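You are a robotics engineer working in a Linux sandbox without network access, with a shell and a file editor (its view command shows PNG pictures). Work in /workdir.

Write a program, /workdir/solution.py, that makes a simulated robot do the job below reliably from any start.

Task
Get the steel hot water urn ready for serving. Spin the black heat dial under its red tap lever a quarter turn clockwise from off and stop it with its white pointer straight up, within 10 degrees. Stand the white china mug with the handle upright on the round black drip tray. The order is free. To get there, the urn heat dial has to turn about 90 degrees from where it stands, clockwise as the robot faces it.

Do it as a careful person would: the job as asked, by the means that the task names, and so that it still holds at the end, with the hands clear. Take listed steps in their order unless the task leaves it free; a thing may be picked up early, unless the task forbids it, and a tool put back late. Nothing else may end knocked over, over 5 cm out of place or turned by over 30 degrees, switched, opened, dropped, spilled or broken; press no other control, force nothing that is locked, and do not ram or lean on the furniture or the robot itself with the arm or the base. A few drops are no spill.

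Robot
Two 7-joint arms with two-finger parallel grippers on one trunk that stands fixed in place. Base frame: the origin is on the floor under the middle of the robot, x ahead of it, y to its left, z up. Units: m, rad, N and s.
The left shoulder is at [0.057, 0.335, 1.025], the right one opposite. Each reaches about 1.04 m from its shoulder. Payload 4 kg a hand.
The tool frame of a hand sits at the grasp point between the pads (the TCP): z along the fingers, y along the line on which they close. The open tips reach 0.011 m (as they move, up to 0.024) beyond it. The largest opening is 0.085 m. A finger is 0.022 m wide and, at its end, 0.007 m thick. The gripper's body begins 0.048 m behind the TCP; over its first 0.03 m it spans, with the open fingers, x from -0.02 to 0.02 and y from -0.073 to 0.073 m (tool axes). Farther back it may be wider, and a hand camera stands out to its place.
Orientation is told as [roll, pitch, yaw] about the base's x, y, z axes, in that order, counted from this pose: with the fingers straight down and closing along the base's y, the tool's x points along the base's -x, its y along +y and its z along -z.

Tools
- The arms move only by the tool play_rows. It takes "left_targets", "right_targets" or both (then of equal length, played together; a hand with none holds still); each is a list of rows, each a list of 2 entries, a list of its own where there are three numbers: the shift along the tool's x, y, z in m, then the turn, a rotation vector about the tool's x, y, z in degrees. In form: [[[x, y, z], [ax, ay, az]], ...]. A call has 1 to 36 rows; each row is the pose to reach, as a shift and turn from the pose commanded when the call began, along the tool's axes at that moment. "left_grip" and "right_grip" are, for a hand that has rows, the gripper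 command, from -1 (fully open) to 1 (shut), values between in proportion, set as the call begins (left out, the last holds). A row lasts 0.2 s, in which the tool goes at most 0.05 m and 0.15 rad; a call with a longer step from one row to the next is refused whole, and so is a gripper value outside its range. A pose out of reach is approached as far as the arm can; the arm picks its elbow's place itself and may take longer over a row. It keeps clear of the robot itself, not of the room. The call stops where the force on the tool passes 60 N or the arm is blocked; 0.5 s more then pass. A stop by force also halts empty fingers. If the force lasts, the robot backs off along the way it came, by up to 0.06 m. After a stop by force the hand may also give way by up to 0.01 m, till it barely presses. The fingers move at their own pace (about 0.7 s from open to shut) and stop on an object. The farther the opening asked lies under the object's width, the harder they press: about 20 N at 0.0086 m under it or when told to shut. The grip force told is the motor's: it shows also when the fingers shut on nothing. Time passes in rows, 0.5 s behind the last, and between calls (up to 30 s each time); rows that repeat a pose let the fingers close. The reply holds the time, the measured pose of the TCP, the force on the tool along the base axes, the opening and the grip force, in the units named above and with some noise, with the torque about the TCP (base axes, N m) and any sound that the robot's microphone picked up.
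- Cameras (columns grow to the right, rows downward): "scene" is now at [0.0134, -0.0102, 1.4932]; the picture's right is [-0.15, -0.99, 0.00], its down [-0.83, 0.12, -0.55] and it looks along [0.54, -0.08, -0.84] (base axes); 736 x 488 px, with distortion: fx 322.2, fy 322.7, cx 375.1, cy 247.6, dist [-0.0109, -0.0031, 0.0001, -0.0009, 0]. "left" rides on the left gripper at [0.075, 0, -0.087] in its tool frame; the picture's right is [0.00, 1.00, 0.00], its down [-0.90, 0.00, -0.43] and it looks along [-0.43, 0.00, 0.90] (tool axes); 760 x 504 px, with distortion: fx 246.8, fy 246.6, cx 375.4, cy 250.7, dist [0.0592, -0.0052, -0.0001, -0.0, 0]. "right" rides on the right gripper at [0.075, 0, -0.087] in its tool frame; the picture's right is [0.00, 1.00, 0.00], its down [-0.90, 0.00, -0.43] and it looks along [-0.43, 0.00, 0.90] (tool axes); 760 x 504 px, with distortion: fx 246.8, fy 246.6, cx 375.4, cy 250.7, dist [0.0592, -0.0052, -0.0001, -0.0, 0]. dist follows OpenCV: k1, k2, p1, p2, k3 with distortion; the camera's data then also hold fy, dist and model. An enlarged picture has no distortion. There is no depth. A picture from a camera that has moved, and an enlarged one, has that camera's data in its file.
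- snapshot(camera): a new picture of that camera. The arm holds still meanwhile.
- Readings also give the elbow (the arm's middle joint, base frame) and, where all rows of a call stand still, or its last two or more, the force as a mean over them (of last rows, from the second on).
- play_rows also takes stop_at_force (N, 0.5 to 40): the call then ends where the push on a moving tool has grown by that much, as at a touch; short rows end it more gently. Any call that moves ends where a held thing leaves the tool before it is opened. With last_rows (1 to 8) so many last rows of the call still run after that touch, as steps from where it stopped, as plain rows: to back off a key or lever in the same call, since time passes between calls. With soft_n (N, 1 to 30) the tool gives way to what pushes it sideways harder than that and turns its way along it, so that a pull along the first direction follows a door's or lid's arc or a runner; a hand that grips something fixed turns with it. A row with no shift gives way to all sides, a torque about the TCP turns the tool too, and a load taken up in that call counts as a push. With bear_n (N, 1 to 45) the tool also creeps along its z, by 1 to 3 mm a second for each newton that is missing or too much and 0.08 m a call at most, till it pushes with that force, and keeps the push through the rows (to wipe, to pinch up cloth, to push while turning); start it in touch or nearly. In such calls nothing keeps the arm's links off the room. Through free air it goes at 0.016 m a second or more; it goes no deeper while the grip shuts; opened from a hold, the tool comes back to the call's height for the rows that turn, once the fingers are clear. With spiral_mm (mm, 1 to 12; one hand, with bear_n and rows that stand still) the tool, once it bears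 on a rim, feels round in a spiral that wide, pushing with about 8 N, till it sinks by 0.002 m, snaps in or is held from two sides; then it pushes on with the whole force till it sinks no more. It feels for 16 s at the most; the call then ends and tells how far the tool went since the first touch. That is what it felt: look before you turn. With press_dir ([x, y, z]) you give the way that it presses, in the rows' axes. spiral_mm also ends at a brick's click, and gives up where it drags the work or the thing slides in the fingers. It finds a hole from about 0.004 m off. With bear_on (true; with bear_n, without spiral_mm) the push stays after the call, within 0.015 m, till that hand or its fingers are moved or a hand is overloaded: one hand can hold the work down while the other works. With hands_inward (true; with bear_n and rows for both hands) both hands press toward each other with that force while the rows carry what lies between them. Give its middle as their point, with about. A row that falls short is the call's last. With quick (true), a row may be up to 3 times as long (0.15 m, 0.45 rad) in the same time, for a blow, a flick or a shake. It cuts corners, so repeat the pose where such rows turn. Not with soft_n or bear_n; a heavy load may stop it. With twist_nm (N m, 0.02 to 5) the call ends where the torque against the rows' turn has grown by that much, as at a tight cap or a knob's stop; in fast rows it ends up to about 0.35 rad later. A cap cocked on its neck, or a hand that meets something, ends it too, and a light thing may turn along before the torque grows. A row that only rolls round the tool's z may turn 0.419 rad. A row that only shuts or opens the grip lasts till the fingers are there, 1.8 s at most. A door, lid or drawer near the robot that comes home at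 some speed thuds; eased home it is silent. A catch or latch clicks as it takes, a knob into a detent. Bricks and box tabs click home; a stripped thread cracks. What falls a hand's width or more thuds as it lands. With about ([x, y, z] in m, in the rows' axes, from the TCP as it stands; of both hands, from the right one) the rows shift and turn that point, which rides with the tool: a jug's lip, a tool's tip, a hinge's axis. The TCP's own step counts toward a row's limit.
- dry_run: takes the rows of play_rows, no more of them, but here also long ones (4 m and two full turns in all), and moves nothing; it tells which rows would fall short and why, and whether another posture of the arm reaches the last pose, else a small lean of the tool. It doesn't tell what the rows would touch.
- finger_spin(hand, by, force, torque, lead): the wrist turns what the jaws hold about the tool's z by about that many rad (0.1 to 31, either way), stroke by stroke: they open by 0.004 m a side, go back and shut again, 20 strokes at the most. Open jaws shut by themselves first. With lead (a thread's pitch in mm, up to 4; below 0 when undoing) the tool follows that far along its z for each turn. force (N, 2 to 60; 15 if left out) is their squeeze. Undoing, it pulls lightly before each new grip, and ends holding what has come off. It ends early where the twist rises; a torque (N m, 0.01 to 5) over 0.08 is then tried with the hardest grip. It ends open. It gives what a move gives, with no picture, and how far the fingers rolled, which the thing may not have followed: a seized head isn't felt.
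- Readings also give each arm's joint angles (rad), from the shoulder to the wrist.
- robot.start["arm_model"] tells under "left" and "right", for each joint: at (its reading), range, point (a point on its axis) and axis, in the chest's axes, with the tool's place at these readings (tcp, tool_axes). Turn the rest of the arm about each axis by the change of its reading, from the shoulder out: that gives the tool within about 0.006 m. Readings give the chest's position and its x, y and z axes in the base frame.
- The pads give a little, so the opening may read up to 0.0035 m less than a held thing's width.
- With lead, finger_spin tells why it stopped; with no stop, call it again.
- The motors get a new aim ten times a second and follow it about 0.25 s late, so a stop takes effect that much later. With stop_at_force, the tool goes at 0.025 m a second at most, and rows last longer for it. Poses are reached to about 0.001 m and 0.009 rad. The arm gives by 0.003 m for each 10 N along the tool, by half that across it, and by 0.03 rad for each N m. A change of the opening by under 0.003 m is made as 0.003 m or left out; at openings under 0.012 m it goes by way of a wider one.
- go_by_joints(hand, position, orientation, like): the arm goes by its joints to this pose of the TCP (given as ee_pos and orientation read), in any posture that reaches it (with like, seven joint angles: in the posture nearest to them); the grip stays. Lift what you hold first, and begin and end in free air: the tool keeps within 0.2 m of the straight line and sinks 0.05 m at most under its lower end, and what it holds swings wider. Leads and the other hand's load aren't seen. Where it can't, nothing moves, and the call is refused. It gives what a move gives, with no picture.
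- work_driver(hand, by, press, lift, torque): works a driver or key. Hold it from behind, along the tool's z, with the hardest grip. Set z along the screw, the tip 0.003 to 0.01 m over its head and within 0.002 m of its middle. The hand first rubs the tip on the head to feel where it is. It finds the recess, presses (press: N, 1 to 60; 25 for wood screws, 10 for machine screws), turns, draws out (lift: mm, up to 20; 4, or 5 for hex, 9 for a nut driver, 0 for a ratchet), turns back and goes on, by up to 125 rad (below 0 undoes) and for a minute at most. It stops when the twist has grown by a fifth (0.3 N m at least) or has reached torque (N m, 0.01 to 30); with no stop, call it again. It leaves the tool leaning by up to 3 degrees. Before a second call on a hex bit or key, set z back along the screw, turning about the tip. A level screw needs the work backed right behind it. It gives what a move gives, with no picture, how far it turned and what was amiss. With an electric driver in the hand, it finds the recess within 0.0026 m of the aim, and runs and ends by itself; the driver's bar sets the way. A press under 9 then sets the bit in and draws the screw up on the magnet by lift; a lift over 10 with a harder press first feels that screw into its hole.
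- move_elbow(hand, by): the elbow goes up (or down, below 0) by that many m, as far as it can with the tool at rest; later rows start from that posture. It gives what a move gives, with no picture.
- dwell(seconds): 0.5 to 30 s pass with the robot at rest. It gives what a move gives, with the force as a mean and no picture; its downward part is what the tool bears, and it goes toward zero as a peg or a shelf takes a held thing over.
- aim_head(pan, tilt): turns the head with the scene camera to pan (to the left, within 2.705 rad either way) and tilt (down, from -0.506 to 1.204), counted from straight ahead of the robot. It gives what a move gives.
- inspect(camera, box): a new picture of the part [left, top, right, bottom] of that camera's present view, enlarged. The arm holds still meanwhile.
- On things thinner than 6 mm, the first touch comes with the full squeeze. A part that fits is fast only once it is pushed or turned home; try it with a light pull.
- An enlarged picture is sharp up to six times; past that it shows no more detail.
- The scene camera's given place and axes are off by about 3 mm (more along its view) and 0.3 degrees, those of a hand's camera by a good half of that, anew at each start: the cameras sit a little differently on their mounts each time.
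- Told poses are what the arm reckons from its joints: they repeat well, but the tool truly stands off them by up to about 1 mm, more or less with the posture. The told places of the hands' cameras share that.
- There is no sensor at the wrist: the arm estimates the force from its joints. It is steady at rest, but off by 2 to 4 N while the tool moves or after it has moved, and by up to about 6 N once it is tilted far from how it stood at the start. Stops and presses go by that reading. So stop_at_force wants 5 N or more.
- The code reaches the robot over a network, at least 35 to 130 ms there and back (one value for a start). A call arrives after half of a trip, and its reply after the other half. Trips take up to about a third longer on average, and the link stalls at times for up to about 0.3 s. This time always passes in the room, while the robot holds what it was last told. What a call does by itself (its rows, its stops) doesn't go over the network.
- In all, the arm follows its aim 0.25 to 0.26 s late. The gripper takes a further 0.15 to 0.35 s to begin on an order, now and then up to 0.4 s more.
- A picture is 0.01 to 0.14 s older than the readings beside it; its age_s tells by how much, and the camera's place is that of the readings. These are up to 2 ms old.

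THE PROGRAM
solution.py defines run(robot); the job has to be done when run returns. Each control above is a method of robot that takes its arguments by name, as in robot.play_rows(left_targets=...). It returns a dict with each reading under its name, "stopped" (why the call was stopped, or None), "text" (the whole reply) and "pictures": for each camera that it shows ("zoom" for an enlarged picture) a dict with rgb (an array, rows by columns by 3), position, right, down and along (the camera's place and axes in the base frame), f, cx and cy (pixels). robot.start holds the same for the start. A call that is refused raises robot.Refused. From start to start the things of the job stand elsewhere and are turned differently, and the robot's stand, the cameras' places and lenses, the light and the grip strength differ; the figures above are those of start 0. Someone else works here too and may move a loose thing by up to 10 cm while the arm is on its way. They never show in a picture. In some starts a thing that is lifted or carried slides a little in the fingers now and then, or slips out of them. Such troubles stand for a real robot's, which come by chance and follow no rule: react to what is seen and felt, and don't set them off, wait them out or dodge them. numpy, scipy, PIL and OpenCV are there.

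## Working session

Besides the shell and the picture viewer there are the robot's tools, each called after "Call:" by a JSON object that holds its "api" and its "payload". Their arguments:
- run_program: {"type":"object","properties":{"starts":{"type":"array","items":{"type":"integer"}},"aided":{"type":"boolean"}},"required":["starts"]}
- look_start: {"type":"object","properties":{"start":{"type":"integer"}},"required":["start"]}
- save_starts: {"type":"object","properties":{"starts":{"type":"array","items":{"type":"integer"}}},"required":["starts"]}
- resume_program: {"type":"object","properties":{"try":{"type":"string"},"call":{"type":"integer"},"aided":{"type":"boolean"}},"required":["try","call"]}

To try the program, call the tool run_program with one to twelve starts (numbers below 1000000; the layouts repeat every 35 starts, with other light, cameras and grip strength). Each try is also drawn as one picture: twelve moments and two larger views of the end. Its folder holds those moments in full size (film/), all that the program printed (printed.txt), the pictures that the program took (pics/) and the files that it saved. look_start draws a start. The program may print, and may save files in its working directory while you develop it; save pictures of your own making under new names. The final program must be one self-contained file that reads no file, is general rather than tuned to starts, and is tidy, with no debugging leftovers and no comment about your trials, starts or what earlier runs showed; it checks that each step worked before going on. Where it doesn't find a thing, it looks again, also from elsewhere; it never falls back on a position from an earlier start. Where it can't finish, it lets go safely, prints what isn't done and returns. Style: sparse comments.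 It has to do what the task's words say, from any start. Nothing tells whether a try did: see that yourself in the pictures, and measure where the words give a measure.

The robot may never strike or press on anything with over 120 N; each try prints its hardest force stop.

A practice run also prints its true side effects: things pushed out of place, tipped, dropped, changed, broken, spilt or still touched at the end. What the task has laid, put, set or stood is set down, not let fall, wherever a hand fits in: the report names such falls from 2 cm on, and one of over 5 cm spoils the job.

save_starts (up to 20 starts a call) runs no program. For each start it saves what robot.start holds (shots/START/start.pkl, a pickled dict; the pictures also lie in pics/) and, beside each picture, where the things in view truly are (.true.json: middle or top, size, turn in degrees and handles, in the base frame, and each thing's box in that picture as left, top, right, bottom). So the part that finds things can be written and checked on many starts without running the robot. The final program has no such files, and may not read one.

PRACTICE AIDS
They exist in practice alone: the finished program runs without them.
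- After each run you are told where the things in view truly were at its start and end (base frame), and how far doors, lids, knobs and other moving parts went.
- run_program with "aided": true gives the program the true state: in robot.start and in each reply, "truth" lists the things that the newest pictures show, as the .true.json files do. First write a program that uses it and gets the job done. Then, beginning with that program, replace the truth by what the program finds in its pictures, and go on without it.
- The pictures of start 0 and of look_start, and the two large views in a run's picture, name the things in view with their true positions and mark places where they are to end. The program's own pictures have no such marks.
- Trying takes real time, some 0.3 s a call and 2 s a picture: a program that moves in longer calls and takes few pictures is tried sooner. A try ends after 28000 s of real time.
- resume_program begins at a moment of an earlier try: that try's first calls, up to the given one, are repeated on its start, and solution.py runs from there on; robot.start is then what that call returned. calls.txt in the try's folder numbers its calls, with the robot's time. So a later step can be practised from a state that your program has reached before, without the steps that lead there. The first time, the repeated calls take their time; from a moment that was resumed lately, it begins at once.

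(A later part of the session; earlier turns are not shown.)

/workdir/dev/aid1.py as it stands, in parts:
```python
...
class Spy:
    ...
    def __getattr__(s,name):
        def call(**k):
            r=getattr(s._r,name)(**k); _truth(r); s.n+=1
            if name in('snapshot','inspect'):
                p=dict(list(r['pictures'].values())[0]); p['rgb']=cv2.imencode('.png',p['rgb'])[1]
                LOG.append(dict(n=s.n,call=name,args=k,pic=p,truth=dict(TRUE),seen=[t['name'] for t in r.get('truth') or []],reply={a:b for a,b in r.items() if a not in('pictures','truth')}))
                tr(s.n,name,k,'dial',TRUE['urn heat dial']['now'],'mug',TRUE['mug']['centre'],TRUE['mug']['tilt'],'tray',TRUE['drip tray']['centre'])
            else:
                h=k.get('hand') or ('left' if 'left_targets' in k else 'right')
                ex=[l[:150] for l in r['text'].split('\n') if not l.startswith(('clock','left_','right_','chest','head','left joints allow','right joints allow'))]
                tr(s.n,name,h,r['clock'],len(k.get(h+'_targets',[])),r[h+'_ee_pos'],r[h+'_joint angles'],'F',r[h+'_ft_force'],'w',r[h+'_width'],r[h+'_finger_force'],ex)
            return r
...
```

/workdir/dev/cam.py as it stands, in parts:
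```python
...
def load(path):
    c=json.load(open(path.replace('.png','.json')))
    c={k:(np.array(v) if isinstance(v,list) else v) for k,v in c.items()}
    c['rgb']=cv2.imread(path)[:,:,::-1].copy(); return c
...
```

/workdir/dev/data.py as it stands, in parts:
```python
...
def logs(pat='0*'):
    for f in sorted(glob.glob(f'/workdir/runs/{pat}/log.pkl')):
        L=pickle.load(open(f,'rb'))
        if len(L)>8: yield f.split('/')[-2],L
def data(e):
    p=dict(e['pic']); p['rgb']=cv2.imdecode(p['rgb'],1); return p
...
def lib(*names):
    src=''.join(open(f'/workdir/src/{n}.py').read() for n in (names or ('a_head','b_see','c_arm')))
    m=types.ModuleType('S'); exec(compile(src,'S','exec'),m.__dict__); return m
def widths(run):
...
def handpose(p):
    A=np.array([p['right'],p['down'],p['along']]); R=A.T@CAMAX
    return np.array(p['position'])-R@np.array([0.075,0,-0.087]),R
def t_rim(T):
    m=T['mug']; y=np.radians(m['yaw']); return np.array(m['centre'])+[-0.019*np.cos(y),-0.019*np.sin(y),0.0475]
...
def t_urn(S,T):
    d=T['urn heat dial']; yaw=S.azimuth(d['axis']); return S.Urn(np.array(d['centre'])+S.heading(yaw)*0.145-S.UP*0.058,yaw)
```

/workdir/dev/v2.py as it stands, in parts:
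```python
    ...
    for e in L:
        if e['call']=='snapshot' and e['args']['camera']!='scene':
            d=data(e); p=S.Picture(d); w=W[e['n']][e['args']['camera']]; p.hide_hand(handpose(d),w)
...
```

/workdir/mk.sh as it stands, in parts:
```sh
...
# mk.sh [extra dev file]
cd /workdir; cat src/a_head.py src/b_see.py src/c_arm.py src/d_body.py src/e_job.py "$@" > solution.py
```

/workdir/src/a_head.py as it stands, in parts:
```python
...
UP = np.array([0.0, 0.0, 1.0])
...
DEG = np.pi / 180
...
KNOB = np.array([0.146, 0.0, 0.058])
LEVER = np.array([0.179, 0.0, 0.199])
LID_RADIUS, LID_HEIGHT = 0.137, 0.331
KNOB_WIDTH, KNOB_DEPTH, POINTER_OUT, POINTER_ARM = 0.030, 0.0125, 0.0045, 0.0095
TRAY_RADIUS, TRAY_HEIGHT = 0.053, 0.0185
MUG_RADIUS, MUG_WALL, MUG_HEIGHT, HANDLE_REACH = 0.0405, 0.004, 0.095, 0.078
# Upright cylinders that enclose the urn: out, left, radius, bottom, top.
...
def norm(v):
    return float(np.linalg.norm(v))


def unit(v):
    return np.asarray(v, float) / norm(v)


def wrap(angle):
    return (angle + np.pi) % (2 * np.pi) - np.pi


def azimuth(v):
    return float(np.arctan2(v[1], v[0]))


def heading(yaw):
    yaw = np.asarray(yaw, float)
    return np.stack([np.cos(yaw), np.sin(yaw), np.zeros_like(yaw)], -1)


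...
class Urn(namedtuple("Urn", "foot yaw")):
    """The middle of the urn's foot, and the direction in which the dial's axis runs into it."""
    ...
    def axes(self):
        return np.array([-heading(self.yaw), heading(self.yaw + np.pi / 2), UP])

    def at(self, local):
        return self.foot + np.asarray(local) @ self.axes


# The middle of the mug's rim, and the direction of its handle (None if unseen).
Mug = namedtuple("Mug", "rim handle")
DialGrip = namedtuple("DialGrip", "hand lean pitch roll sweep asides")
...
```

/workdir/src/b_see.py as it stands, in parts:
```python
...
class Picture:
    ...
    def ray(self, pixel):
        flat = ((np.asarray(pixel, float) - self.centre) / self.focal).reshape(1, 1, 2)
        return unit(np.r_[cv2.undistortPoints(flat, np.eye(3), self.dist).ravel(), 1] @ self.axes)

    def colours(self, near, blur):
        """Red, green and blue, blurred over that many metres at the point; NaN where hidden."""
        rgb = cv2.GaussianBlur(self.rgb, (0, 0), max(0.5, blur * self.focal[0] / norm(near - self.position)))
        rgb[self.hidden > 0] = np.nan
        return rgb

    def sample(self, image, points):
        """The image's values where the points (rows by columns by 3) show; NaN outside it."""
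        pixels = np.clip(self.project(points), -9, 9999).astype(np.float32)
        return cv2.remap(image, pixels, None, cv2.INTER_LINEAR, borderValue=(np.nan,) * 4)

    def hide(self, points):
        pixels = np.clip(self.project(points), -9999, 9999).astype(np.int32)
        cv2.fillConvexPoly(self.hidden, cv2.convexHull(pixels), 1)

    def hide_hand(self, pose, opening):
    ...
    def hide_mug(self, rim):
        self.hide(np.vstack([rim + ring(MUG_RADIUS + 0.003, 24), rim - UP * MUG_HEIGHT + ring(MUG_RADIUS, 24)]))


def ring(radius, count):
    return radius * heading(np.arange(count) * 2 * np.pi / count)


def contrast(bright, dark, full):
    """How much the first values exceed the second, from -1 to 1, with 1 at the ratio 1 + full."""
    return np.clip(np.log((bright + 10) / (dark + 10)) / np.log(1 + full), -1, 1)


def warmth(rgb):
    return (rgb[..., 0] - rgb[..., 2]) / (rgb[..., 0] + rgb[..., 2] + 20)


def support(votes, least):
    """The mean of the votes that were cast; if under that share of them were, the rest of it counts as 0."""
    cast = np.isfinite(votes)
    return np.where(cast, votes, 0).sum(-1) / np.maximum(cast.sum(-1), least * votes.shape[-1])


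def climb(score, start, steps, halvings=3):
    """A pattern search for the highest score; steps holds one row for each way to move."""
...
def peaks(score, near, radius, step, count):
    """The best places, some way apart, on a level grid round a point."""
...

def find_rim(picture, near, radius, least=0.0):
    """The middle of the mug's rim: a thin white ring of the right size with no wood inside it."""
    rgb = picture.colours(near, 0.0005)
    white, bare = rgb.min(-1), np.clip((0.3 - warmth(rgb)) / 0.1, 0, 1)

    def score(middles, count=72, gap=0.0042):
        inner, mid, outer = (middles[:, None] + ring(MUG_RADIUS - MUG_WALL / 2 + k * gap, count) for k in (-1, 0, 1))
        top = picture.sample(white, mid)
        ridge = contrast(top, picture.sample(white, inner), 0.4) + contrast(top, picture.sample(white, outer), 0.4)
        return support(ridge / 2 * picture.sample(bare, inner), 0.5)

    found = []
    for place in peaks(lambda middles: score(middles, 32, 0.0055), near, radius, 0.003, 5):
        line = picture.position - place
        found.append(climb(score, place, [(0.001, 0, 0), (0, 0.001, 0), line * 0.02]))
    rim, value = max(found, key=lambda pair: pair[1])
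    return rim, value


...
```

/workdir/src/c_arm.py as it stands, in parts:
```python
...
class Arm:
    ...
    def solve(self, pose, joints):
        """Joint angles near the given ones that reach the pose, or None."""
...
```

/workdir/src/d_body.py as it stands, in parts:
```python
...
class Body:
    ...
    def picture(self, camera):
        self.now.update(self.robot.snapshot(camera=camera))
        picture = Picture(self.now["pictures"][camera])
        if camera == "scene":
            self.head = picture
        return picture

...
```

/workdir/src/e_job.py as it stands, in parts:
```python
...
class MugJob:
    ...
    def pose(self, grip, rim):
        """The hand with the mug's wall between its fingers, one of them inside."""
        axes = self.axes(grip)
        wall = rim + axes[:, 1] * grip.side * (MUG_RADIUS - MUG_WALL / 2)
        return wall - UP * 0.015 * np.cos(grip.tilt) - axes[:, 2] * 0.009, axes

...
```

View /workdir/pics/a.png

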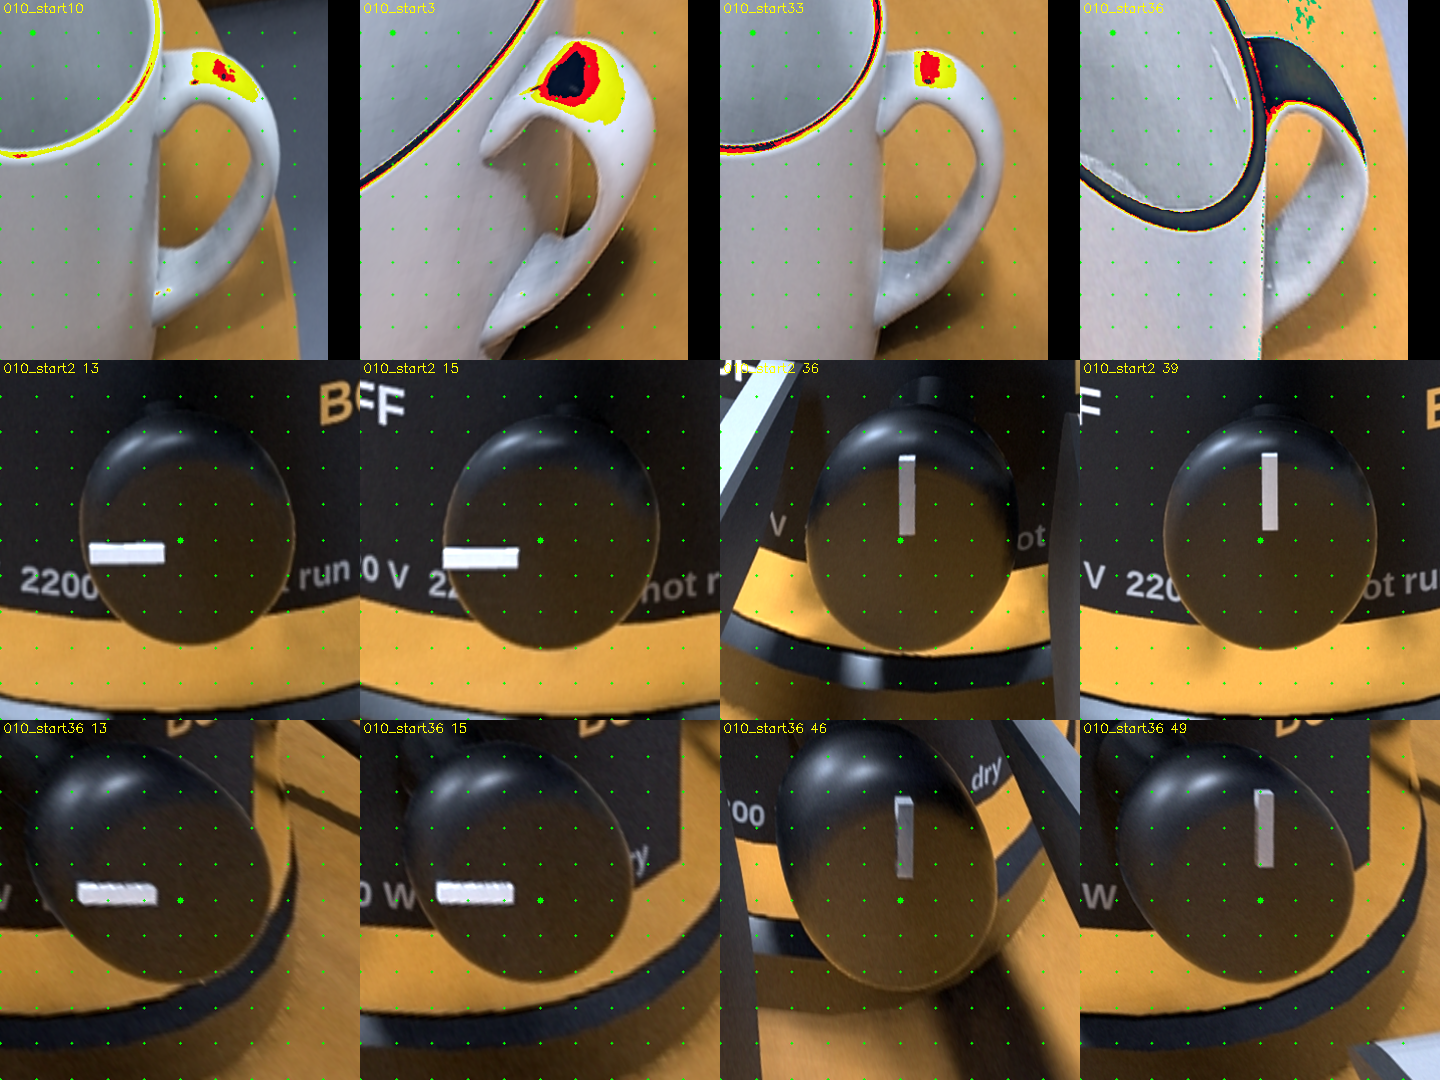

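```bash
cd /workdir && python - <<'EOF'
p='src/b_see.py'; s=open(p).read()
s=s[:s.index("def find_rim(")]
s+='''def red_spots(picture):
    """The pixels in the middle of the red patches, the strongest first."""
    red, green, blue = np.moveaxis(cv2.GaussianBlur(picture.rgb, (0, 0), 0.8), -1, 0)
    redness = np.minimum(red - green, red - 2 * green + blue)
    labels, count = ndimage.label((redness > 0.22 * red + 8) & (blue < 0.7 * red))
    index = np.arange(1, count + 1)
    strongest = np.argsort(-ndimage.sum(redness, labels, index))[:4]
    return [np.array(ndimage.center_of_mass(labels == index[k])[::-1]) for k in strongest]


def urn_behind(picture, lever):
    """The urn whose tap lever lies on this ray, and how well its lid, label and gauge match."""
    rgb = picture.colours(picture.position + lever, 0.001)
    light, white = rgb.mean(-1), rgb.min(-1)
    label = [(0.131 * np.cos(a), 0.131 * np.sin(a), z) for a in (-0.3, -0.2, 0.2, 0.3) for z in (0.045, 0.07)]
    beside = [(0.131 * np.cos(a), 0.131 * np.sin(a), z) for a in (-0.6, -0.5, 0.5, 0.6) for z in (0.045, 0.07)]
    gauge = [(0.143, 0.012 * np.cos(a), 0.276 + 0.012 * np.sin(a)) for a in np.arange(8) * np.pi / 4]

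    def places(guesses, local):
        distance, yaw = guesses[:, :1, None], guesses[:, 1:2]
        out, left, up = (np.asarray(local) - LEVER).T[..., None]
        return picture.position + lever * distance - out * heading(yaw) + left * heading(yaw + np.pi / 2) + up * UP

    def score(guesses, count=48, gap=0.008):
        def read(image, local):
            return picture.sample(image, places(guesses, local))
        lid, around = (read(light, ring(LID_RADIUS + k * gap, count) + UP * LID_HEIGHT) for k in (-1, 1))
        dark = read(light, label)
        return (0.6 * support(contrast(around, lid, 1.5), 0.7) + 0.2 * support(contrast(read(light, beside), dark, 1), 1)
                + 0.2 * support(contrast(read(white, gauge), dark, 1.5), 1))

    guesses = np.array(list(product(np.geomspace(0.4, 1.6, 100), azimuth(lever) + np.arange(-70, 71, 2) * DEG)))
    guess, value = climb(score, guesses[np.argmax(score(guesses))], [(0.006, 0), (0, DEG)])
    return Urn(places(guess[None], [(0, 0, 0)])[0, 0], guess[1]), value


def find_urn(picture):
    """The urn, from its red lever and the outline of its lid; None if the picture shows none."""
    found = [(*urn_behind(picture, picture.ray(spot)), picture.ray(spot)) for spot in red_spots(picture)]
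    if not found:
        return None, 0
    urn, value, lever = max(found, key=lambda entry: entry[1])
    lid = urn.foot + UP * LID_HEIGHT
    light = picture.colours(lid, 0.001).mean(-1)

    def outline(middles):
        inner, outer = (picture.sample(light, middles[:, None] + ring(LID_RADIUS + k * 0.002, 180)) for k in (-1, 1))
        return support(contrast(outer, inner, 3), 0.7)

    lid, _ = climb(outline, lid, [*(0.002 * picture.axes[:2]), 0.008 * unit(lid - picture.position)])
    foot = lid - UP * LID_HEIGHT
    # The lever stands on its ray, at the lever's height and reach from the urn's axis.
    line = picture.position + lever * np.linspace(-0.04, 0.04, 81)[:, None] + lever * norm(urn.at(LEVER) - picture.position)
    miss = np.hypot(np.linalg.norm((line - foot)[:, :2], axis=1) - LEVER[0], line[:, 2] - foot[2] - LEVER[2])
    return Urn(foot, azimuth(foot - line[np.argmin(miss)])), value, miss.min(), line[np.argmin(miss)]


def find_pointer(picture, urn, radius):
    """The middle of the white bar on the knob's face, and its angle clockwise from straight up."""
    face = urn.at(KNOB + [POINTER_OUT, 0, 0])
    white = picture.colours(face, 0.0003).min(-1)

    def read(guesses, along, across):
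        right, up, angle = guesses.T[..., None]
        right = right + POINTER_ARM * np.sin(angle) + along * np.sin(angle) + across * np.cos(angle)
        up = up + POINTER_ARM * np.cos(angle) + along * np.cos(angle) - across * np.sin(angle)
        return picture.sample(white, face - right[..., None] * urn.axes[1] + up[..., None] * UP)

    def shape(guesses):
        along = np.linspace(-0.004, 0.004, 7)
        bar, ends = read(guesses, along, 0), read(guesses, np.array([-0.0075, 0.0075]), 0)
        sides = contrast(bar, np.maximum(read(guesses, along, 0.0028), read(guesses, along, -0.0028)), 1)
        even = bar.min(1) / (bar.max(1) + 1)
        return np.nan_to_num(0.5 * sides.mean(1) + 0.3 * contrast(bar[:, [0, -1]], ends, 1).min(1) + 0.2 * even)

    def edges(guesses):
        along, across = np.linspace(-0.0045, 0.0045, 13), np.array([-0.0005, 0, 0.0005])
        steps = [read(guesses, along, k * 0.0008) - read(guesses, along, k * 0.0017) for k in (-1, 1)]
        steps += [read(guesses, k * 0.0046, across) - read(guesses, k * 0.006, across) for k in (-1, 1)]
        return support(np.hstack(steps), 1)

    line = np.arange(-radius, radius + 1e-6, 0.001)
    grids = [np.array(list(product(line, line, [angle]))) for angle in np.arange(-130, 46, 10) * DEG]
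    guess = max((grid[np.argmax(shape(grid))] for grid in grids), key=lambda best: shape(best[None])[0])
    way = np.array([np.sin(guess[2]), np.cos(guess[2]), 0])
    turn = np.array([-POINTER_ARM * way[1], POINTER_ARM * way[0], 1]) * 3 * DEG
    guess, _ = climb(edges, guess, [way * 0.0005, np.cross(way, UP) * 0.0003, turn])
    right, up, angle = guess
    return face + pointing(urn, angle) - right * urn.axes[1] + up * UP, angle, shape(guess[None])[0]


def pointing(urn, angle):
    return POINTER_ARM * (UP * np.cos(angle) - urn.axes[1] * np.sin(angle))


def find_rim(picture, near, radius, urn):
    """The middle of the mug's rim: a thin white ring of the right size with no wood inside it."""
    rgb = picture.colours(near, 0.0007)
    white, bare = rgb.min(-1), np.clip((0.3 - warmth(rgb)) / 0.1, 0, 1)

    def score(middles, count=72, gap=0.0042, full=0.4):
        inner, mid, outer = (middles[:, None] + ring(RIM_RADIUS + k * gap, count) for k in (-1, 0, 1))
        top = picture.sample(white, mid)
        ridge = contrast(top, picture.sample(white, inner), full) + contrast(top, picture.sample(white, outer), full)
        return support(ridge / 2 * picture.sample(bare, inner), 0.5) * urn.clear_of(middles, MUG_RADIUS)

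    found = []
    for place in peaks(lambda middles: score(middles, 32, 0.0055), near, radius, 0.003, 5):
        steps = [(0.001, 0, 0), (0, 0.001, 0), 0.02 * (picture.position - place)]
        place, value = climb(score, place, steps, 1)
        found.append((climb(lambda middles: score(middles, gap=0.003, full=3), place, np.divide(steps, 2))[0], value))
    rim, value = max(found, key=lambda pair: pair[1])
    return rim, value


def find_handle(picture, rim):
    """The direction of the mug's handle: a pale bow that stands out from the mug's outline."""
    rgb = picture.colours(rim, 0.001)
    white, pale = rgb.min(-1), np.clip((0.3 - warmth(rgb)) / 0.1, 0, 1)
    yaws = np.arange(0, 360, 3) * DEG
    reach, drop = np.array(HANDLE_BOW).T[..., None]
    bow = rim + heading(yaws)[:, None] * reach - UP * drop
    along = np.gradient(bow, axis=1)
    across = np.cross(bow - picture.position, along)
    across *= 0.011 / np.linalg.norm(across, axis=-1, keepdims=True)
    sides = np.fmax(picture.sample(white, bow + across), picture.sample(white, bow - across))
    values = support(contrast(picture.sample(white, bow), sides, 1) * picture.sample(pale, bow), 0.4)
    values = ndimage.uniform_filter1d(values, 3, mode="wrap")
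    return yaws[np.argmax(values)], values.max(), values


def find_tray(picture, near, radius, urn):
    """The middle of the tray's top: a dark, colourless disc of the right size on the wood."""
    rgb = picture.colours(near, 0.001)
    wood, red = np.maximum(rgb[..., 0] - rgb[..., 2], 0), rgb[..., 0].copy()

    def score(middles, count=72, gap=0.003):
        ways = ring(1, count)
        edge = middles[:, None] + ways * TRAY_RADIUS
        edge -= UP * TRAY_HEIGHT * (((picture.position - edge) * ways).sum(-1, keepdims=True) > 0)
        inner, outer = edge - ways * gap, edge + ways * gap
        votes = np.minimum(contrast(picture.sample(wood, outer), picture.sample(wood, inner), 2.5),
                           contrast(picture.sample(red, outer), picture.sample(red, inner), 1.5))
        return support(votes, 0.45) * urn.clear_of(middles, TRAY_RADIUS)

    found = [climb(score, place, [(0.002, 0, 0), (0, 0.002, 0)])
             for place in peaks(lambda middles: score(middles, 32, 0.005), near, radius, 0.005, 3)]
    tray, value = max(found, key=lambda pair: pair[1])
    return tray, value
'''
open(p,'w').write(s)
p='src/a_head.py'; s=open(p).read()
s=s.replace("0.0125, 0.0045, 0.0095","0.0125, 0.0045, 0.0088")
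s=s.replace("MUG_RADIUS, MUG_WALL, MUG_HEIGHT, HANDLE_REACH = 0.0405, 0.004, 0.095, 0.078","""MUG_RADIUS, RIM_RADIUS, MUG_HEIGHT, HANDLE_REACH = 0.0405, 0.0379, 0.095, 0.078
# The middle line of the handle: distance from the mug's axis, depth under the rim.
HANDLE_BOW = [(0.048, 0.012), (0.054, 0.013), (0.059, 0.015), (0.064, 0.019), (0.068, 0.025), (0.071, 0.032),
              (0.071, 0.042), (0.067, 0.055), (0.057, 0.068)]""")
s=s.replace("""        return self.foot + np.asarray(local) @ self.axes
""","""        return self.foot + np.asarray(local) @ self.axes

    def clear_of(self, middles, radius):
        return np.linalg.norm((middles - self.foot)[..., :2], axis=-1) > 0.12 + radius
""")
open(p,'w').write(s)
p='src/e_job.py'; s=open(p).read()
s=s.replace("(MUG_RADIUS - MUG_WALL / 2)","RIM_RADIUS"); open(p,'w').write(s)
EOF
cat > dev/v3.py <<'EOF'
from data import *
import time
S=lib()
mm=lambda v:str(np.round(v*1000,1)).replace('  ',' ')
for n,L in logs('010*'):
    out=[]; U=t_urn(S,L[0]['truth'])
    for e in L[:3]:
        p=S.Picture(data(e)); t=time.time(); r=S.find_urn(p); t=time.time()-t
        if r[0] is None: out.append('none'); continue
        u,v,miss,lev=r
        out.append('%s y%.1f v%.2f m%.1f'%(mm(U.axes@(u.foot-U.foot)),np.degrees(u.yaw-U.yaw),v,miss*1000))
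    vals=[round(S.urn_behind(p,p.ray(s))[1],2) for s in S.red_spots(p)]
    print(n[4:],round(t,2),' | '.join(out),'knob',mm(U.axes@(u.at(S.KNOB)-U.at(S.KNOB))),vals)
EOF
cd dev && python v3.py
```

```text
start10 0.58 [-2.2 -1.7 -0.6] y-0.6 v0.78 m2.8 | [-2.6 -1.9 -0.2] y-0.5 v0.80 m3.0 | [ 4.5 -0.1 4.4] y-0.8 v0.79 m2.5 knob [4.5 1.9 4.4] [0.79, 0.33, 0.12, 0.41]
start13 0.6 [6.6 2.4 2.1] y-0.3 v0.85 m2.1 | [ 5.2 1. -0.3] y-0.7 v0.92 m3.2 | [8.3 1.3 1.4] y-0.7 v0.89 m2.3 knob [8.3 3.1 1.4] [0.89, 0.34, 0.11, 0.71]
start17 0.6 [5.9 4.2 0.6] y-1.0 v0.85 m3.0 | [-0.6 6.8 1.6] y-0.4 v0.91 m3.6 | [8.4 8.8 6.8] y-0.6 v0.86 m1.9 knob [ 8.4 10.3 6.8] [0.86, 0.38, 0.16, 0.81]
start2 0.5 [ 8.7 11.6 4.5] y-0.1 v0.90 m2.2 | [ 5.8 12.  3.9] y-0.2 v0.90 m2.4 | [ 9. 11.5 5.9] y-0.3 v0.85 m2.3 knob [ 9. 12.2 5.9] [0.85, 0.43, 0.21, 0.82]
start22 0.53 [8.7 5.7 1. ] y-0.7 v0.89 m3.4 | [8.3 8.8 2.2] y-0.6 v0.89 m3.4 | [12.  9.2 4.3] y-0.6 v0.86 m2.3 knob [11.9 10.8 4.3] [0.86, 0.44, 0.16, 0.24]
start26 0.58 [1.2 1.6 0.6] y-0.3 v0.83 m3.3 | [2.5 2.4 1.3] y-0.4 v0.85 m4.1 | [7.2 2.8 4.1] y-0.6 v0.80 m2.6 knob [7.2 4.2 4.1] [0.8, 0.41, 0.14, 0.68]
start29 0.45 [1.6 2.6 3.2] y-0.6 v0.90 m2.2 | [-0.1 1.7 2.6] y-0.4 v0.91 m3.3 | [4.6 2.3 5.4] y-0.6 v0.88 m2.2 knob [4.6 3.9 5.4] [0.88, 0.34, 0.12]
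start3 0.55 [14.6 5.8 9.3] y-0.4 v0.91 m2.3 | [11.6 10.2 8. ] y-0.2 v0.90 m2.9 | [14.2 9.8 10. ] y-0.4 v0.85 m2.5 knob [14.2 10.8 10. ] [0.85, 0.37, 0.16, 0.28]
start33 0.57 [ 8.2 1.1 13.8] y-0.5 v0.86 m2.4 | [ 8.4 1.5 13.4] y-0.6 v0.89 m2.4 | [12.2 1.8 15.5] y-0.7 v0.86 m2.0 knob [12.2 3.6 15.5] [0.86, 0.38, 0.14, 0.66]
start36 0.59 [10.4 3.8 11.6] y-0.5 v0.88 m2.9 | [ 9.6 3.5 10.2] y-0.5 v0.89 m2.7 | [14.2 3.8 12.4] y-0.8 v0.87 m1.5 knob [14.2 5.8 12.4] [0.87, 0.4, 0.14, 0.17]
start5 0.47 [-2.1 4.1 3.2] y-0.8 v0.83 m2.6 | [-0.4 5.5 8.4] y-0.4 v0.91 m2.8 | [ 4.8 6.5 12. ] y-0.7 v0.89 m1.9 knob [ 4.8 8.3 12. ] [0.89, 0.32, 0.12]
start8 0.56 [ 5.6 1.3 13.3] y-1.0 v0.85 m1.5 | [ 3.1 -0.1 13. ] y-0.7 v0.88 m3.3 | [16.8 1.8 21.6] y-1.4 v0.84 m0.9 knob [16.8 5.4 21.6] [0.84, 0.43, 0.15, 0.2]
```

```bash
cd /workdir/dev && python - <<'EOF'
from data import *
S=lib()
# radial profiles round the true lid edge / foot, averaged over starts, per sector
rs=np.arange(0.125,0.15,0.001)
P=[];F=[]
for n,L in logs('010*'):
    U=t_urn(S,L[0]['truth']); p=S.Picture(data(L[2])); g=p.rgb.mean(-1); az=S.azimuth(p.position-U.foot)
    row=[]
    for a in (0,45,90,135,180,225,270,315):
        w=S.heading(az+np.radians(a+np.arange(-12,13,3)))
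        pr=np.nanmean(p.sample(g,U.foot+S.UP*0.331+rs[:,None,None]*w[None]),1); d=np.gradient(np.log(pr+10)); k=np.argmax(d); row.append(rs[k])
    P.append(row); row=[]
    for a in (-70,-35,0,35,70):
        w=S.heading(az+np.radians(a+np.arange(-12,13,3))); rr=np.arange(0.11,0.15,0.001)
        pr=np.nanmean(p.sample(g,U.foot+rr[:,None,None]*w[None]),1); d=np.gradient(np.log(pr+10)); row+= [rr[np.argmin(d)],rr[np.argmax(d)]]
    F.append(row)
print(np.array(P)); print(np.median(P,0)); print(np.array(F)); print(np.median(F,0))
EOF
```

```text
[[0.135 0.137 0.138 0.144 0.146 0.142 0.135 0.134]
 [0.144 0.144 0.139 0.137 0.134 0.134 0.134 0.144]
 [0.137 0.136 0.132 0.137 0.143 0.146 0.143 0.144]
 [0.141 0.136 0.129 0.136 0.138 0.145 0.147 0.149]
 [0.146 0.142 0.132 0.131 0.133 0.138 0.142 0.145]
 [0.14  0.14  0.137 0.14  0.141 0.14  0.137 0.143]
 [0.136 0.136 0.136 0.142 0.146 0.143 0.138 0.14 ]
 [0.139 0.138 0.133 0.141 0.142 0.147 0.145 0.146]
 [0.125 0.135 0.139 0.148 0.146 0.149 0.138 0.131]
 [0.136 0.137 0.139 0.147 0.149 0.144 0.139 0.136]
 [0.128 0.128 0.132 0.146 0.141 0.141 0.144 0.136]
 [0.125 0.128 0.137 0.138 0.144 0.143 0.141 0.128]]
[0.1365 0.1365 0.1365 0.1405 0.1425 0.143  0.14   0.1415]
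[[0.13  0.133 0.127 0.133 0.126 0.135 0.124 0.136 0.131 0.136]
 [0.131 0.135 0.132 0.139 0.133 0.143 0.131 0.142 0.135 0.138]
 [0.139 0.142 0.134 0.14  0.128 0.14  0.122 0.111 0.125 0.128]
 [0.143 0.145 0.139 0.145 0.133 0.113 0.124 0.113 0.125 0.127]
 [0.141 0.143 0.141 0.147 0.137 0.12  0.13  0.12  0.129 0.131]
 [0.133 0.135 0.131 0.138 0.13  0.14  0.127 0.139 0.132 0.135]
 [0.132 0.135 0.129 0.135 0.126 0.135 0.124 0.135 0.129 0.134]
 [0.14  0.143 0.137 0.144 0.133 0.114 0.126 0.116 0.128 0.131]
 [0.127 0.131 0.122 0.129 0.12  0.131 0.119 0.132 0.129 0.135]
 [0.132 0.134 0.13  0.136 0.129 0.138 0.112 0.138 0.133 0.138]
 [0.132 0.137 0.127 0.132 0.12  0.131 0.117 0.127 0.122 0.128]
 [0.125 0.13  0.12  0.126 0.117 0.126 0.117 0.128 0.125 0.132]]
[0.132  0.135  0.1305 0.137  0.1285 0.133  0.124  0.13   0.129  0.133 ]
```

```bash
cd /workdir && python - <<'EOF'
p='src/b_see.py'; s=open(p).read()
old=s[s.index("def find_urn("):s.index("def find_pointer(")]
new='''def find_urn(picture):
    """The urn, from its red lever and the outlines of its black lid and foot; None if there is none."""
    for spot in red_spots(picture):
        lever = picture.ray(spot)
        urn, value = urn_behind(picture, lever)
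        if value > 0.6:
            break
    else:
        return None
    light = picture.colours(urn.foot, 0.0012).mean(-1)
    front = heading(azimuth(picture.position - urn.foot) + np.linspace(-1.3, 1.3, 60))

    def outline(feet):
        lid, around = (picture.sample(light, feet[:, None] + ring(LID_RADIUS + k, 120) + UP * LID_HEIGHT)
                       for k in (-0.002, 0.002))
        band, table = (picture.sample(light, feet[:, None] + front * (FOOT_RADIUS + k)) for k in (-0.0025, 0.0025))
        return support(contrast(around, lid, 3), 0.7) + support(contrast(table, band, 3), 0.7)

    line = urn.foot + UP * LID_HEIGHT - picture.position
    starts = [climb(outline, urn.foot + line * k, [*(0.002 * picture.axes[:2]), 0.006 * line]) for k in (-0.02, 0, 0.02)]
    foot = max(starts, key=lambda pair: pair[1])[0]
    ray = picture.position + lever * (norm(urn.at(LEVER) - picture.position) + np.linspace(-0.05, 0.05, 101)[:, None])
    miss = np.hypot(np.linalg.norm((ray - foot)[:, :2], axis=1) - LEVER[0], ray[:, 2] - foot[2] - LEVER[2])
    return Urn(foot, azimuth(foot - ray[np.argmin(miss)])), value, miss.min(), ray[np.argmin(miss)]


'''
s=s.replace(old,new); open(p,'w').write(s)
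p='src/a_head.py'; s=open(p).read()
s=s.replace("LID_RADIUS, LID_HEIGHT = 0.137, 0.331","LID_RADIUS, LID_HEIGHT, FOOT_RADIUS = 0.1385, 0.334, 0.135"); open(p,'w').write(s)
EOF
cd dev && python v3.py
```

```text
start10 0.18 [-4.9 -2.7 -4.7] y-0.3 v0.77 m1.7 | [-5.8 -3.2 -4.9] y-0.1 v0.80 m1.7 | [-0.7 -2.2 -1.6] y-0.4 v0.80 m1.7 knob [-0.7 -1.2 -1.6] [0.8, 0.33, 0.12, 0.39]
start13 0.18 [ 0.9 -1.7 -4.5] y-0.3 v0.85 m1.4 | [ 0.2 -1.5 -6.5] y-0.5 v0.92 m2.4 | [ 3.8 -0.7 -4.6] y-0.3 v0.89 m1.2 knob [ 3.8 -0. -4.6] [0.89, 0.35, 0.11, 0.72]
start17 0.19 [ 1.8 4.1 -4.1] y-0.3 v0.84 m2.1 | [-5.6 6.1 -4.2] y0.1 v0.91 m2.5 | [ 0.6 7. -0.2] y-0.0 v0.87 m1.9 knob [ 0.6 7.1 -0.2] [0.87, 0.38, 0.16, 0.82]
start2 0.18 [ 1.6 9.7 -2.4] y0.2 v0.90 m1.9 | [-1.2 10.4 -2.8] y0.1 v0.90 m2.2 | [ 3.4 10.5 -0.5] y0.1 v0.85 m1.4 knob [ 3.4 10.2 -0.5] [0.85, 0.43, 0.21, 0.83]
start22 0.18 [ 7.  6.2 -3.1] y-0.1 v0.90 m1.8 | [ 4.2 8.7 -3.2] y0.1 v0.89 m2.5 | [ 7.8 8.8 -1.4] y-0.0 v0.86 m1.2 knob [ 7.8 8.8 -1.4] [0.86, 0.4, 0.16, 0.24]
start26 0.18 [-1.5 0.6 -4.2] y0.1 v0.83 m1.7 | [-1.8 0.4 -4.4] y-0.1 v0.84 m2.8 | [ 3.3 1.1 -1.5] y-0.2 v0.79 m1.3 knob [ 3.3 1.7 -1.5] [0.79, 0.43, 0.14, 0.68]
start29 0.18 [-3.8 0.3 -3. ] y-0.3 v0.90 m1.6 | [-3.9 -0.1 -2.5] y-0.1 v0.91 m2.5 | [-1.3 -0.2 -1.5] y-0.2 v0.88 m1.7 knob [-1.3 0.3 -1.5] [0.88, 0.33, 0.12]
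start3 0.18 [6.9 3.4 2. ] y0.0 v0.91 m2.1 | [3.6 8.1 0.7] y0.1 v0.91 m3.0 | [8.3 8.4 3.2] y-0.1 v0.85 m1.6 knob [8.3 8.6 3.2] [0.85, 0.36, 0.16, 0.28]
start33 0.18 [-2.2 -3.  5.6] y-0.3 v0.85 m3.0 | [-1.5 -1.9 4.9] y-0.3 v0.89 m2.7 | [ 3.2 -1.5 7.7] y-0.5 v0.85 m2.3 knob [ 3.2 -0.3 7.7] [0.85, 0.38, 0.14, 0.62]
start36 0.17 [3.2 1.1 4. ] y-0.2 v0.88 m2.9 | [4.2 0.8 3.7] y-0.5 v0.90 m2.3 | [6.9 1. 4.9] y-0.5 v0.87 m1.6 knob [6.9 2.4 4.9] [0.87, 0.4, 0.14, 0.17]
start5 0.17 [-6.3 3.7 -0.6] y-0.2 v0.83 m2.8 | [-8.1 2.2 1.1] y-0.1 v0.92 m3.2 | [-4.2 2.9 3.5] y-0.2 v0.90 m2.3 knob [-4.2 3.6 3.5] [0.9, 0.32, 0.12]
start8 0.15 [-7. -3.2 3.5] y-0.3 v0.86 m3.5 | [-6.4 -3.6 4.4] y-0.3 v0.89 m4.2 | [-2.1 -3.4 7.6] y-0.4 v0.85 m3.2 knob [-2.1 -2.4 7.6] [0.85, 0.36, 0.15, 0.2]
```

```bash
cd /workdir && cat > dev/v4.py <<'EOF'
from data import *
import time
S=lib()
mm=lambda v:str(np.round(v*1000,1)).replace('  ',' ')
def tri(P,X):
    A=np.zeros((3,3));b=np.zeros(3)
    for p,x in zip(P,X):
        d=S.unit(x-p.position);M=np.eye(3)-np.outer(d,d);A+=M;b+=M@p.position
    c=np.linalg.solve(A,b); return c,max(np.linalg.norm(np.cross(c-p.position,S.unit(x-p.position))) for p,x in zip(P,X))
for n,L in logs(sys.argv[1] if len(sys.argv)>1 else '010*'):
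    U=t_urn(S,L[0]['truth']); u=S.find_urn(S.Picture(data(L[1])))[0]
    D=[e for e in L if e['call']=='inspect' and e['args']['camera']!='scene']
    P=[S.Picture(data(e)) for e in D]; t=time.time()
    R=[S.find_pointer(p,u,0.025) for p in P[:2]]; t=time.time()-t
    c,res=tri(P[:2],[r[0] for r in R]); ang=np.mean([r[1] for r in R])
    knob=c-S.pointing(u,ang)-u.axes[0]*S.POINTER_OUT
    u2=u._replace(foot=u.foot+knob-u.at(S.KNOB))
    out=[]
    for p,e in zip(P[2:],D[2:]):
        x,a,v=S.find_pointer(p,u2,0.006); out.append('%.1f/%.2f'%(np.degrees(a)+90-e['truth']['urn heat dial']['now'],v))
    neg=[]
    for p,r in zip(P[:2],R):
        p.hide(r[0]+0.006*np.vstack([u.axes[1:],-u.axes[1:]])); neg.append(round(float(S.find_pointer(p,u,0.025)[2]),2))
    print(n[4:],round(t,2),[('%.1f/%.2f'%(np.degrees(r[1])+90,r[2])) for r in R],neg,'res %.2f'%(res*1000),mm(U.axes@(knob-U.at(S.KNOB))),' '.join(out))
EOF
cat > dev/v5.py <<'EOF'
from data import *
S=lib()
mm=lambda v:str(np.round(v*1000).astype(int)).replace('  ',' ')
for n,L in logs('010*'):
    W=widths(n); U=t_urn(S,L[0]['truth']); out=[]
    H=[e for e in L if e['call']=='inspect' and e['args']['camera']=='scene']
    E=[H[1],H[2],H[-1]]+[e for e in L if e['call']=='snapshot' and e['args']['camera']!='scene' and W[e['n']][e['args']['camera']]>0.08]
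    for e in E:
        d=data(e); p=S.Picture(d)
        if e['args']['camera']!='scene': p.hide_hand(handpose(d),0.085)
        T=t_rim(e['truth']); r,v=S.find_rim(p,T+[0.01,0.01,0.003],0.05,U); p.hide_mug(r); y,w,vals=S.find_handle(p,r)
        err=S.wrap(np.arange(0,360,3)*S.DEG-np.radians(e['truth']['mug']['yaw']))
        out.append('%s %.2f h%d %.2f/%.2f'%(mm(r-T),v,np.degrees(S.wrap(y-np.radians(e['truth']['mug']['yaw']))),w,vals[np.abs(err)>0.6].max()))
    print(n[4:],' | '.join(out))
out=[]
for s in list(range(37))+[71]:
    st=pickle.load(open(f'../shots/{s}/start.pkl','rb')); T={}
    for c in ('scene','left','right'):
        for t in json.load(open(f'../shots/{s}/pics/000_{c}.true.json'))['things']: T[t['name']]=t
    U=t_urn(S,T); r=S.find_urn(S.Picture(st['pictures']['scene']))
    out.append(f'{s}: none' if r is None else '%d: %s y%.0f v%.2f m%.0f'%(s,mm(r[0].foot-U.foot),np.degrees(r[0].yaw-U.yaw),r[1],r[2]*1000))
print(' | '.join(out))
EOF
cd dev && python v4.py && python v5.py
```

```text
start10 0.37 ['0.0/0.99', '0.7/1.00'] [0.92, 0.87] res 0.01 [ 0.4 1.7 -2. ] -0.2/0.99 0.8/0.98 -0.2/0.98 0.7/0.85 -0.1/0.99
start13 0.33 ['-0.4/0.99', '0.4/0.99'] [0.91, 0.83] res 0.16 [ 1.1 1.1 -2.4] -0.1/0.99 0.7/0.98 0.7/0.97 0.3/0.83 0.3/0.99
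start17 0.4 ['0.8/1.00', '0.8/1.00'] [0.91, 0.85] res 0.13 [ 0.1 -0.7 -0.1] 1.1/0.99 0.9/0.99 -0.1/0.97 0.3/0.83 -0.1/0.99
start2 0.4 ['-1.1/0.99', '0.0/1.00'] [0.91, 0.83] res 0.24 [ 1.9 -1.1 -0.2] 0.6/0.99 0.7/0.99 0.2/0.98 0.2/0.84 0.2/0.99
start22 0.39 ['0.7/1.00', '0.4/0.99'] [0.89, 0.86] res 0.08 [-0.9 -3. -0.6] 1.2/0.99 1.2/0.99 0.3/0.92 0.2/0.81 0.2/0.99
start26 0.36 ['0.0/1.00', '0.8/0.99'] [0.9, 0.85] res 0.18 [0.4 0.3 0.5] 0.6/0.98 0.6/0.98 0.6/0.96 0.1/0.81 0.1/0.99
start29 0.39 ['0.7/0.99', '2.3/0.99'] [0.93, 0.87] res 0.06 [ 1.3 0.2 -3.1] 1.5/0.99 1.2/0.98 0.8/0.97 -0.2/0.81 0.6/0.99
start3 0.36 ['1.9/0.99', '0.8/0.99'] [0.91, 0.88] res 0.04 [ 0.1 -0.9 -0.9] 0.9/0.98 1.2/0.99 0.9/0.97 0.8/0.82 0.1/0.98
start33 0.32 ['-0.4/1.00', '0.4/0.99'] [0.9, 0.87] res 0.14 [-2.6 -1.2 -3.6] -0.1/0.99 -0.2/0.99 0.7/0.97 0.3/0.83 0.1/0.99
start36 0.37 ['0.4/0.99', '0.0/0.99'] [0.85, 0.89] res 0.04 [0.7 0.8 1.7] 1.6/0.99 -0.0/0.99 0.7/0.98 0.1/0.93 -0.4/0.93 -1.5/0.96 -1.5/0.99
start5 0.34 ['0.0/1.00', '0.0/1.00'] [0.92, 0.88] res 0.18 [1.2 1.1 1.3] 0.6/0.98 0.2/0.99 0.1/0.98 -0.0/0.81 -0.4/0.99
start8 0.41 ['-0.4/1.00', '0.0/0.99'] [0.91, 0.86] res 0.07 [-1.7 1.1 -0.9] 1.2/0.99 0.9/0.99 0.5/0.97 0.2/0.82 0.3/0.99
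start10 [-5 -3 3] 0.99 h0 0.94/0.09 | [-4 -3 2] 1.00 h0 0.95/0.06 | [-3 -1 2] 0.99 h0 0.97/0.26 | [0 3 0] 0.96 h0 0.45/0.04
start13 [-4 -2 -3] 0.97 h4 0.65/0.00 | [-5 -3 -3] 0.97 h2 0.96/0.00 | [-5 -1 -1] 0.97 h-2 1.00/0.21 | [ 0 3 -2] 0.96 h2 0.64/0.07
start17 [-6 7 4] 1.00 h-2 0.96/0.09 | [-7 6 4] 1.00 h-2 0.97/0.08 | [-7 7 2] 1.00 h0 1.00/0.19 | [1 2 3] 0.93 h1 0.44/0.13 | [0 1 5] 0.94 h-2 0.52/0.04 | [1 1 4] 0.92 h0 0.60/0.05
start2 [-8 6 2] 0.98 h-9 0.01/0.00 | [-8 6 2] 0.98 h0 0.81/0.00 | [-7 7 1] 0.97 h2 0.82/0.20 | [2 3 1] 0.91 h2 0.68/0.02
start22 [-10  4  1] 0.98 h2 0.98/0.01 | [-11  4  1] 0.98 h2 0.98/0.01 | [-11  5  0] 0.98 h-1 0.99/0.43 | [4 0 1] 0.87 h0 0.74/0.05
start26 [-3 -1 -1] 0.99 h0 0.69/0.05 | [-5 -2 0] 0.99 h0 0.72/0.05 | [-6 -1 0] 0.99 h0 0.86/0.27 | [2 1 2] 0.85 h0 0.60/0.02
start29 [-2 -1 0] 1.00 h3 0.90/0.00 | [-4 -2 1] 1.00 h1 0.86/0.00 | [-4 0 2] 0.99 h-3 0.93/0.01 | [1 1 4] 0.98 h-1 0.52/0.02
start3 [-13  2  6] 1.00 h1 0.95/0.00 | [-14  2  6] 1.00 h-1 0.95/0.00 | [-14  4  6] 1.00 h0 0.96/0.11 | [-1 3 3] 0.87 h-1 0.30/0.00
start33 [-3 -4 7] 1.00 h0 0.95/0.23 | [-4 -5 8] 1.00 h0 0.95/0.23 | [-7 -2 10] 0.99 h0 0.90/0.08 | [ 0 -2 2] 0.92 h0 0.61/0.05 | [ 0 -3 1] 0.92 h29 0.18/0.10 | [ 0 -2 2] 0.95 h-3 0.54/0.12
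start36 [-7 5 5] 0.98 h2 0.83/0.00 | [-8 6 5] 0.98 h2 0.86/0.01 | [-7 6 7] 0.97 h0 0.94/0.34 | [2 1 5] 0.93 h0 0.66/0.10
start5 [-4 2 8] 1.00 h0 0.99/0.01 | [-5 2 8] 1.00 h0 1.00/0.01 | [-4 5 8] 1.00 h0 0.99/0.24 | [1 4 0] 0.91 h0 0.55/0.04
start8 [ 1 -2 9] 0.98 h2 0.98/-0.00 | [ 0 -3 10] 0.98 h2 0.98/0.00 | [-2 -2 11] 0.97 h0 1.00/0.42 | [2 3 1] 0.86 h2 0.77/0.07
0: [ 1 -2 0] y-0 v0.89 m2 | 1: none | 2: [-5 9 -2] y0 v0.91 m2 | 3: [-7 1 2] y0 v0.90 m2 | 4: [13 3 5] y-0 v0.84 m3 | 5: [ 5 6 -1] y-0 v0.83 m3 | 6: [ 0 3 -1] y-0 v0.84 m2 | 7: [ 6 5 10] y-0 v0.87 m4 | 8: [10 -1 1] y-0 v0.84 m3 | 9: [0 5 0] y0 v0.89 m3 | 10: [ 6 -1 -5] y-0 v0.77 m2 | 11: [ 6 -3 -6] y-0 v0.90 m2 | 12: [11 0 5] y-0 v0.88 m3 | 13: [ 0 -2 -4] y-1 v0.85 m2 | 14: [-3 6 2] y0 v0.89 m3 | 15: [ 7 6 -1] y-0 v0.89 m4 | 16: [5 0 1] y-0 v0.90 m3 | 17: [-3 3 -4] y-0 v0.85 m2 | 18: [2 5 1] y0 v0.90 m3 | 19: [-10  3 -2] y0 v0.91 m2 | 20: [ 1 2 -4] y-0 v0.86 m2 | 21: [10 0 5] y-0 v0.87 m3 | 22: [-9 3 -3] y-0 v0.90 m2 | 23: [13 1 5] y-0 v0.83 m4 | 24: [-2 0 10] y0 v0.89 m2 | 25: [4 2 1] y-0 v0.89 m2 | 26: [ 1 1 -4] y0 v0.83 m1 | 27: [10 5 3] y-0 v0.90 m3 | 28: [ 5 1 -1] y-0 v0.86 m3 | 29: [ 4 1 -3] y-0 v0.91 m2 | 30: [ 3 6 -1] y-0 v0.81 m2 | 31: [10 3 2] y-0 v0.89 m3 | 32: [-1 10 -3] y0 v0.81 m3 | 33: [ 4 -2 5] y-0 v0.85 m3 | 34: [-2 2 3] y-0 v0.86 m2 | 35: [ 1 -3 -1] y-0 v0.89 m3 | 36: [-2 2 4] y-1 v0.65 m10 | 71: [ 1 -2 -2] y-1 v0.64 m4
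```

```bash
cd /workdir && python - <<'EOF'
p='src/b_see.py'; s=open(p).read()
old=s[s.index("    def shape(guesses):"):s.index("    def edges(guesses):")]
new='''    def shape(guesses):
        along = np.linspace(-0.004, 0.004, 7)
        bar = read(guesses, along, 0)
        sides = np.max([read(guesses, along, across) for across in (-0.004, -0.0027, 0.0027, 0.004)], 0)
        ends = read(guesses, np.array([-0.007, 0.007]), 0)
        plain = read(guesses, *np.array(list(product(np.linspace(-0.007, -0.016, 6), np.linspace(-0.007, 0.007, 7)))).T)
        parts = (contrast(bar, sides, 1).mean(1), contrast(bar[:, [0, -1]], ends, 1).mean(1),
                 contrast(bar.min(1), plain.max(1), 0.8), bar.min(1) / (bar.max(1) + 1))
        return np.nan_to_num(np.prod(np.maximum(parts, 0), 0)) ** 0.5

'''
s=s.replace(old,new); open(p,'w').write(s)
p='src/a_head.py'; s=open(p).read()
s=s.replace("0.0405, 0.0379,","0.0405, 0.0384,"); open(p,'w').write(s)
EOF
cd dev && python v4.py
```

```text
start10 0.89 ['0.4/0.99', '0.7/0.99'] [0.77, 0.5] res 0.02 [ 0.4 1.7 -2. ] -0.2/0.97 0.1/0.96 0.2/0.95 0.7/0.89 -0.1/0.97
start13 0.93 ['-0.4/0.99', '0.4/0.98'] [0.61, 0.62] res 0.17 [ 1.1 1.1 -2.4] -0.1/0.97 0.3/0.95 0.7/0.93 0.3/0.89 0.7/0.97
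start17 0.95 ['0.8/0.99', '0.8/0.99'] [0.68, 0.47] res 0.13 [ 0.1 -0.7 -0.1] 1.1/0.97 0.9/0.96 -0.1/0.95 0.3/0.87 -0.1/0.97
start2 0.93 ['-1.1/0.98', '0.0/0.99'] [0.68, 0.37] res 0.24 [ 1.9 -1.1 -0.2] 0.6/0.96 0.7/0.97 0.2/0.95 0.2/0.87 0.2/0.97
start22 0.9 ['0.7/0.99', '0.0/0.99'] [0.71, 0.51] res 0.09 [-0.9 -3. -0.5] 1.2/0.96 1.2/0.98 0.3/0.94 0.2/0.84 0.2/0.98
start26 0.85 ['0.0/0.99', '0.8/0.99'] [0.68, 0.6] res 0.18 [0.4 0.3 0.5] 0.6/0.95 0.6/0.95 0.6/0.91 -0.0/0.85 0.1/0.97
start29 0.91 ['0.7/0.98', '2.3/0.97'] [0.79, 0.66] res 0.06 [ 1.3 0.2 -3.1] 1.5/0.98 1.2/0.95 0.8/0.91 -0.2/0.84 0.6/0.96
start3 0.94 ['1.9/0.98', '0.8/0.98'] [0.74, 0.58] res 0.04 [ 0.1 -0.9 -0.9] 0.9/0.95 1.2/0.97 0.9/0.93 0.8/0.86 0.1/0.95
start33 0.97 ['-0.4/0.99', '0.4/0.99'] [0.71, 0.65] res 0.14 [-2.6 -1.2 -3.6] -0.1/0.96 -0.2/0.97 0.7/0.93 0.1/0.88 -0.3/0.98
start36 0.9 ['0.4/0.98', '0.0/0.97'] [0.48, 0.55] res 0.04 [0.7 0.8 1.7] 1.6/0.97 -0.0/0.96 0.7/0.94 0.1/0.81 -0.4/0.82 -1.5/0.89 -1.5/0.98
start5 0.89 ['0.0/0.99', '0.0/0.99'] [0.83, 0.53] res 0.18 [1.2 1.1 1.3] 0.6/0.96 0.2/0.97 0.1/0.94 -0.0/0.86 -0.4/0.96
start8 0.89 ['-0.4/0.99', '0.0/0.99'] [0.57, 0.59] res 0.07 [-1.7 1.1 -0.9] 1.2/0.98 0.9/0.96 0.5/0.93 0.3/0.84 0.3/0.97
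```

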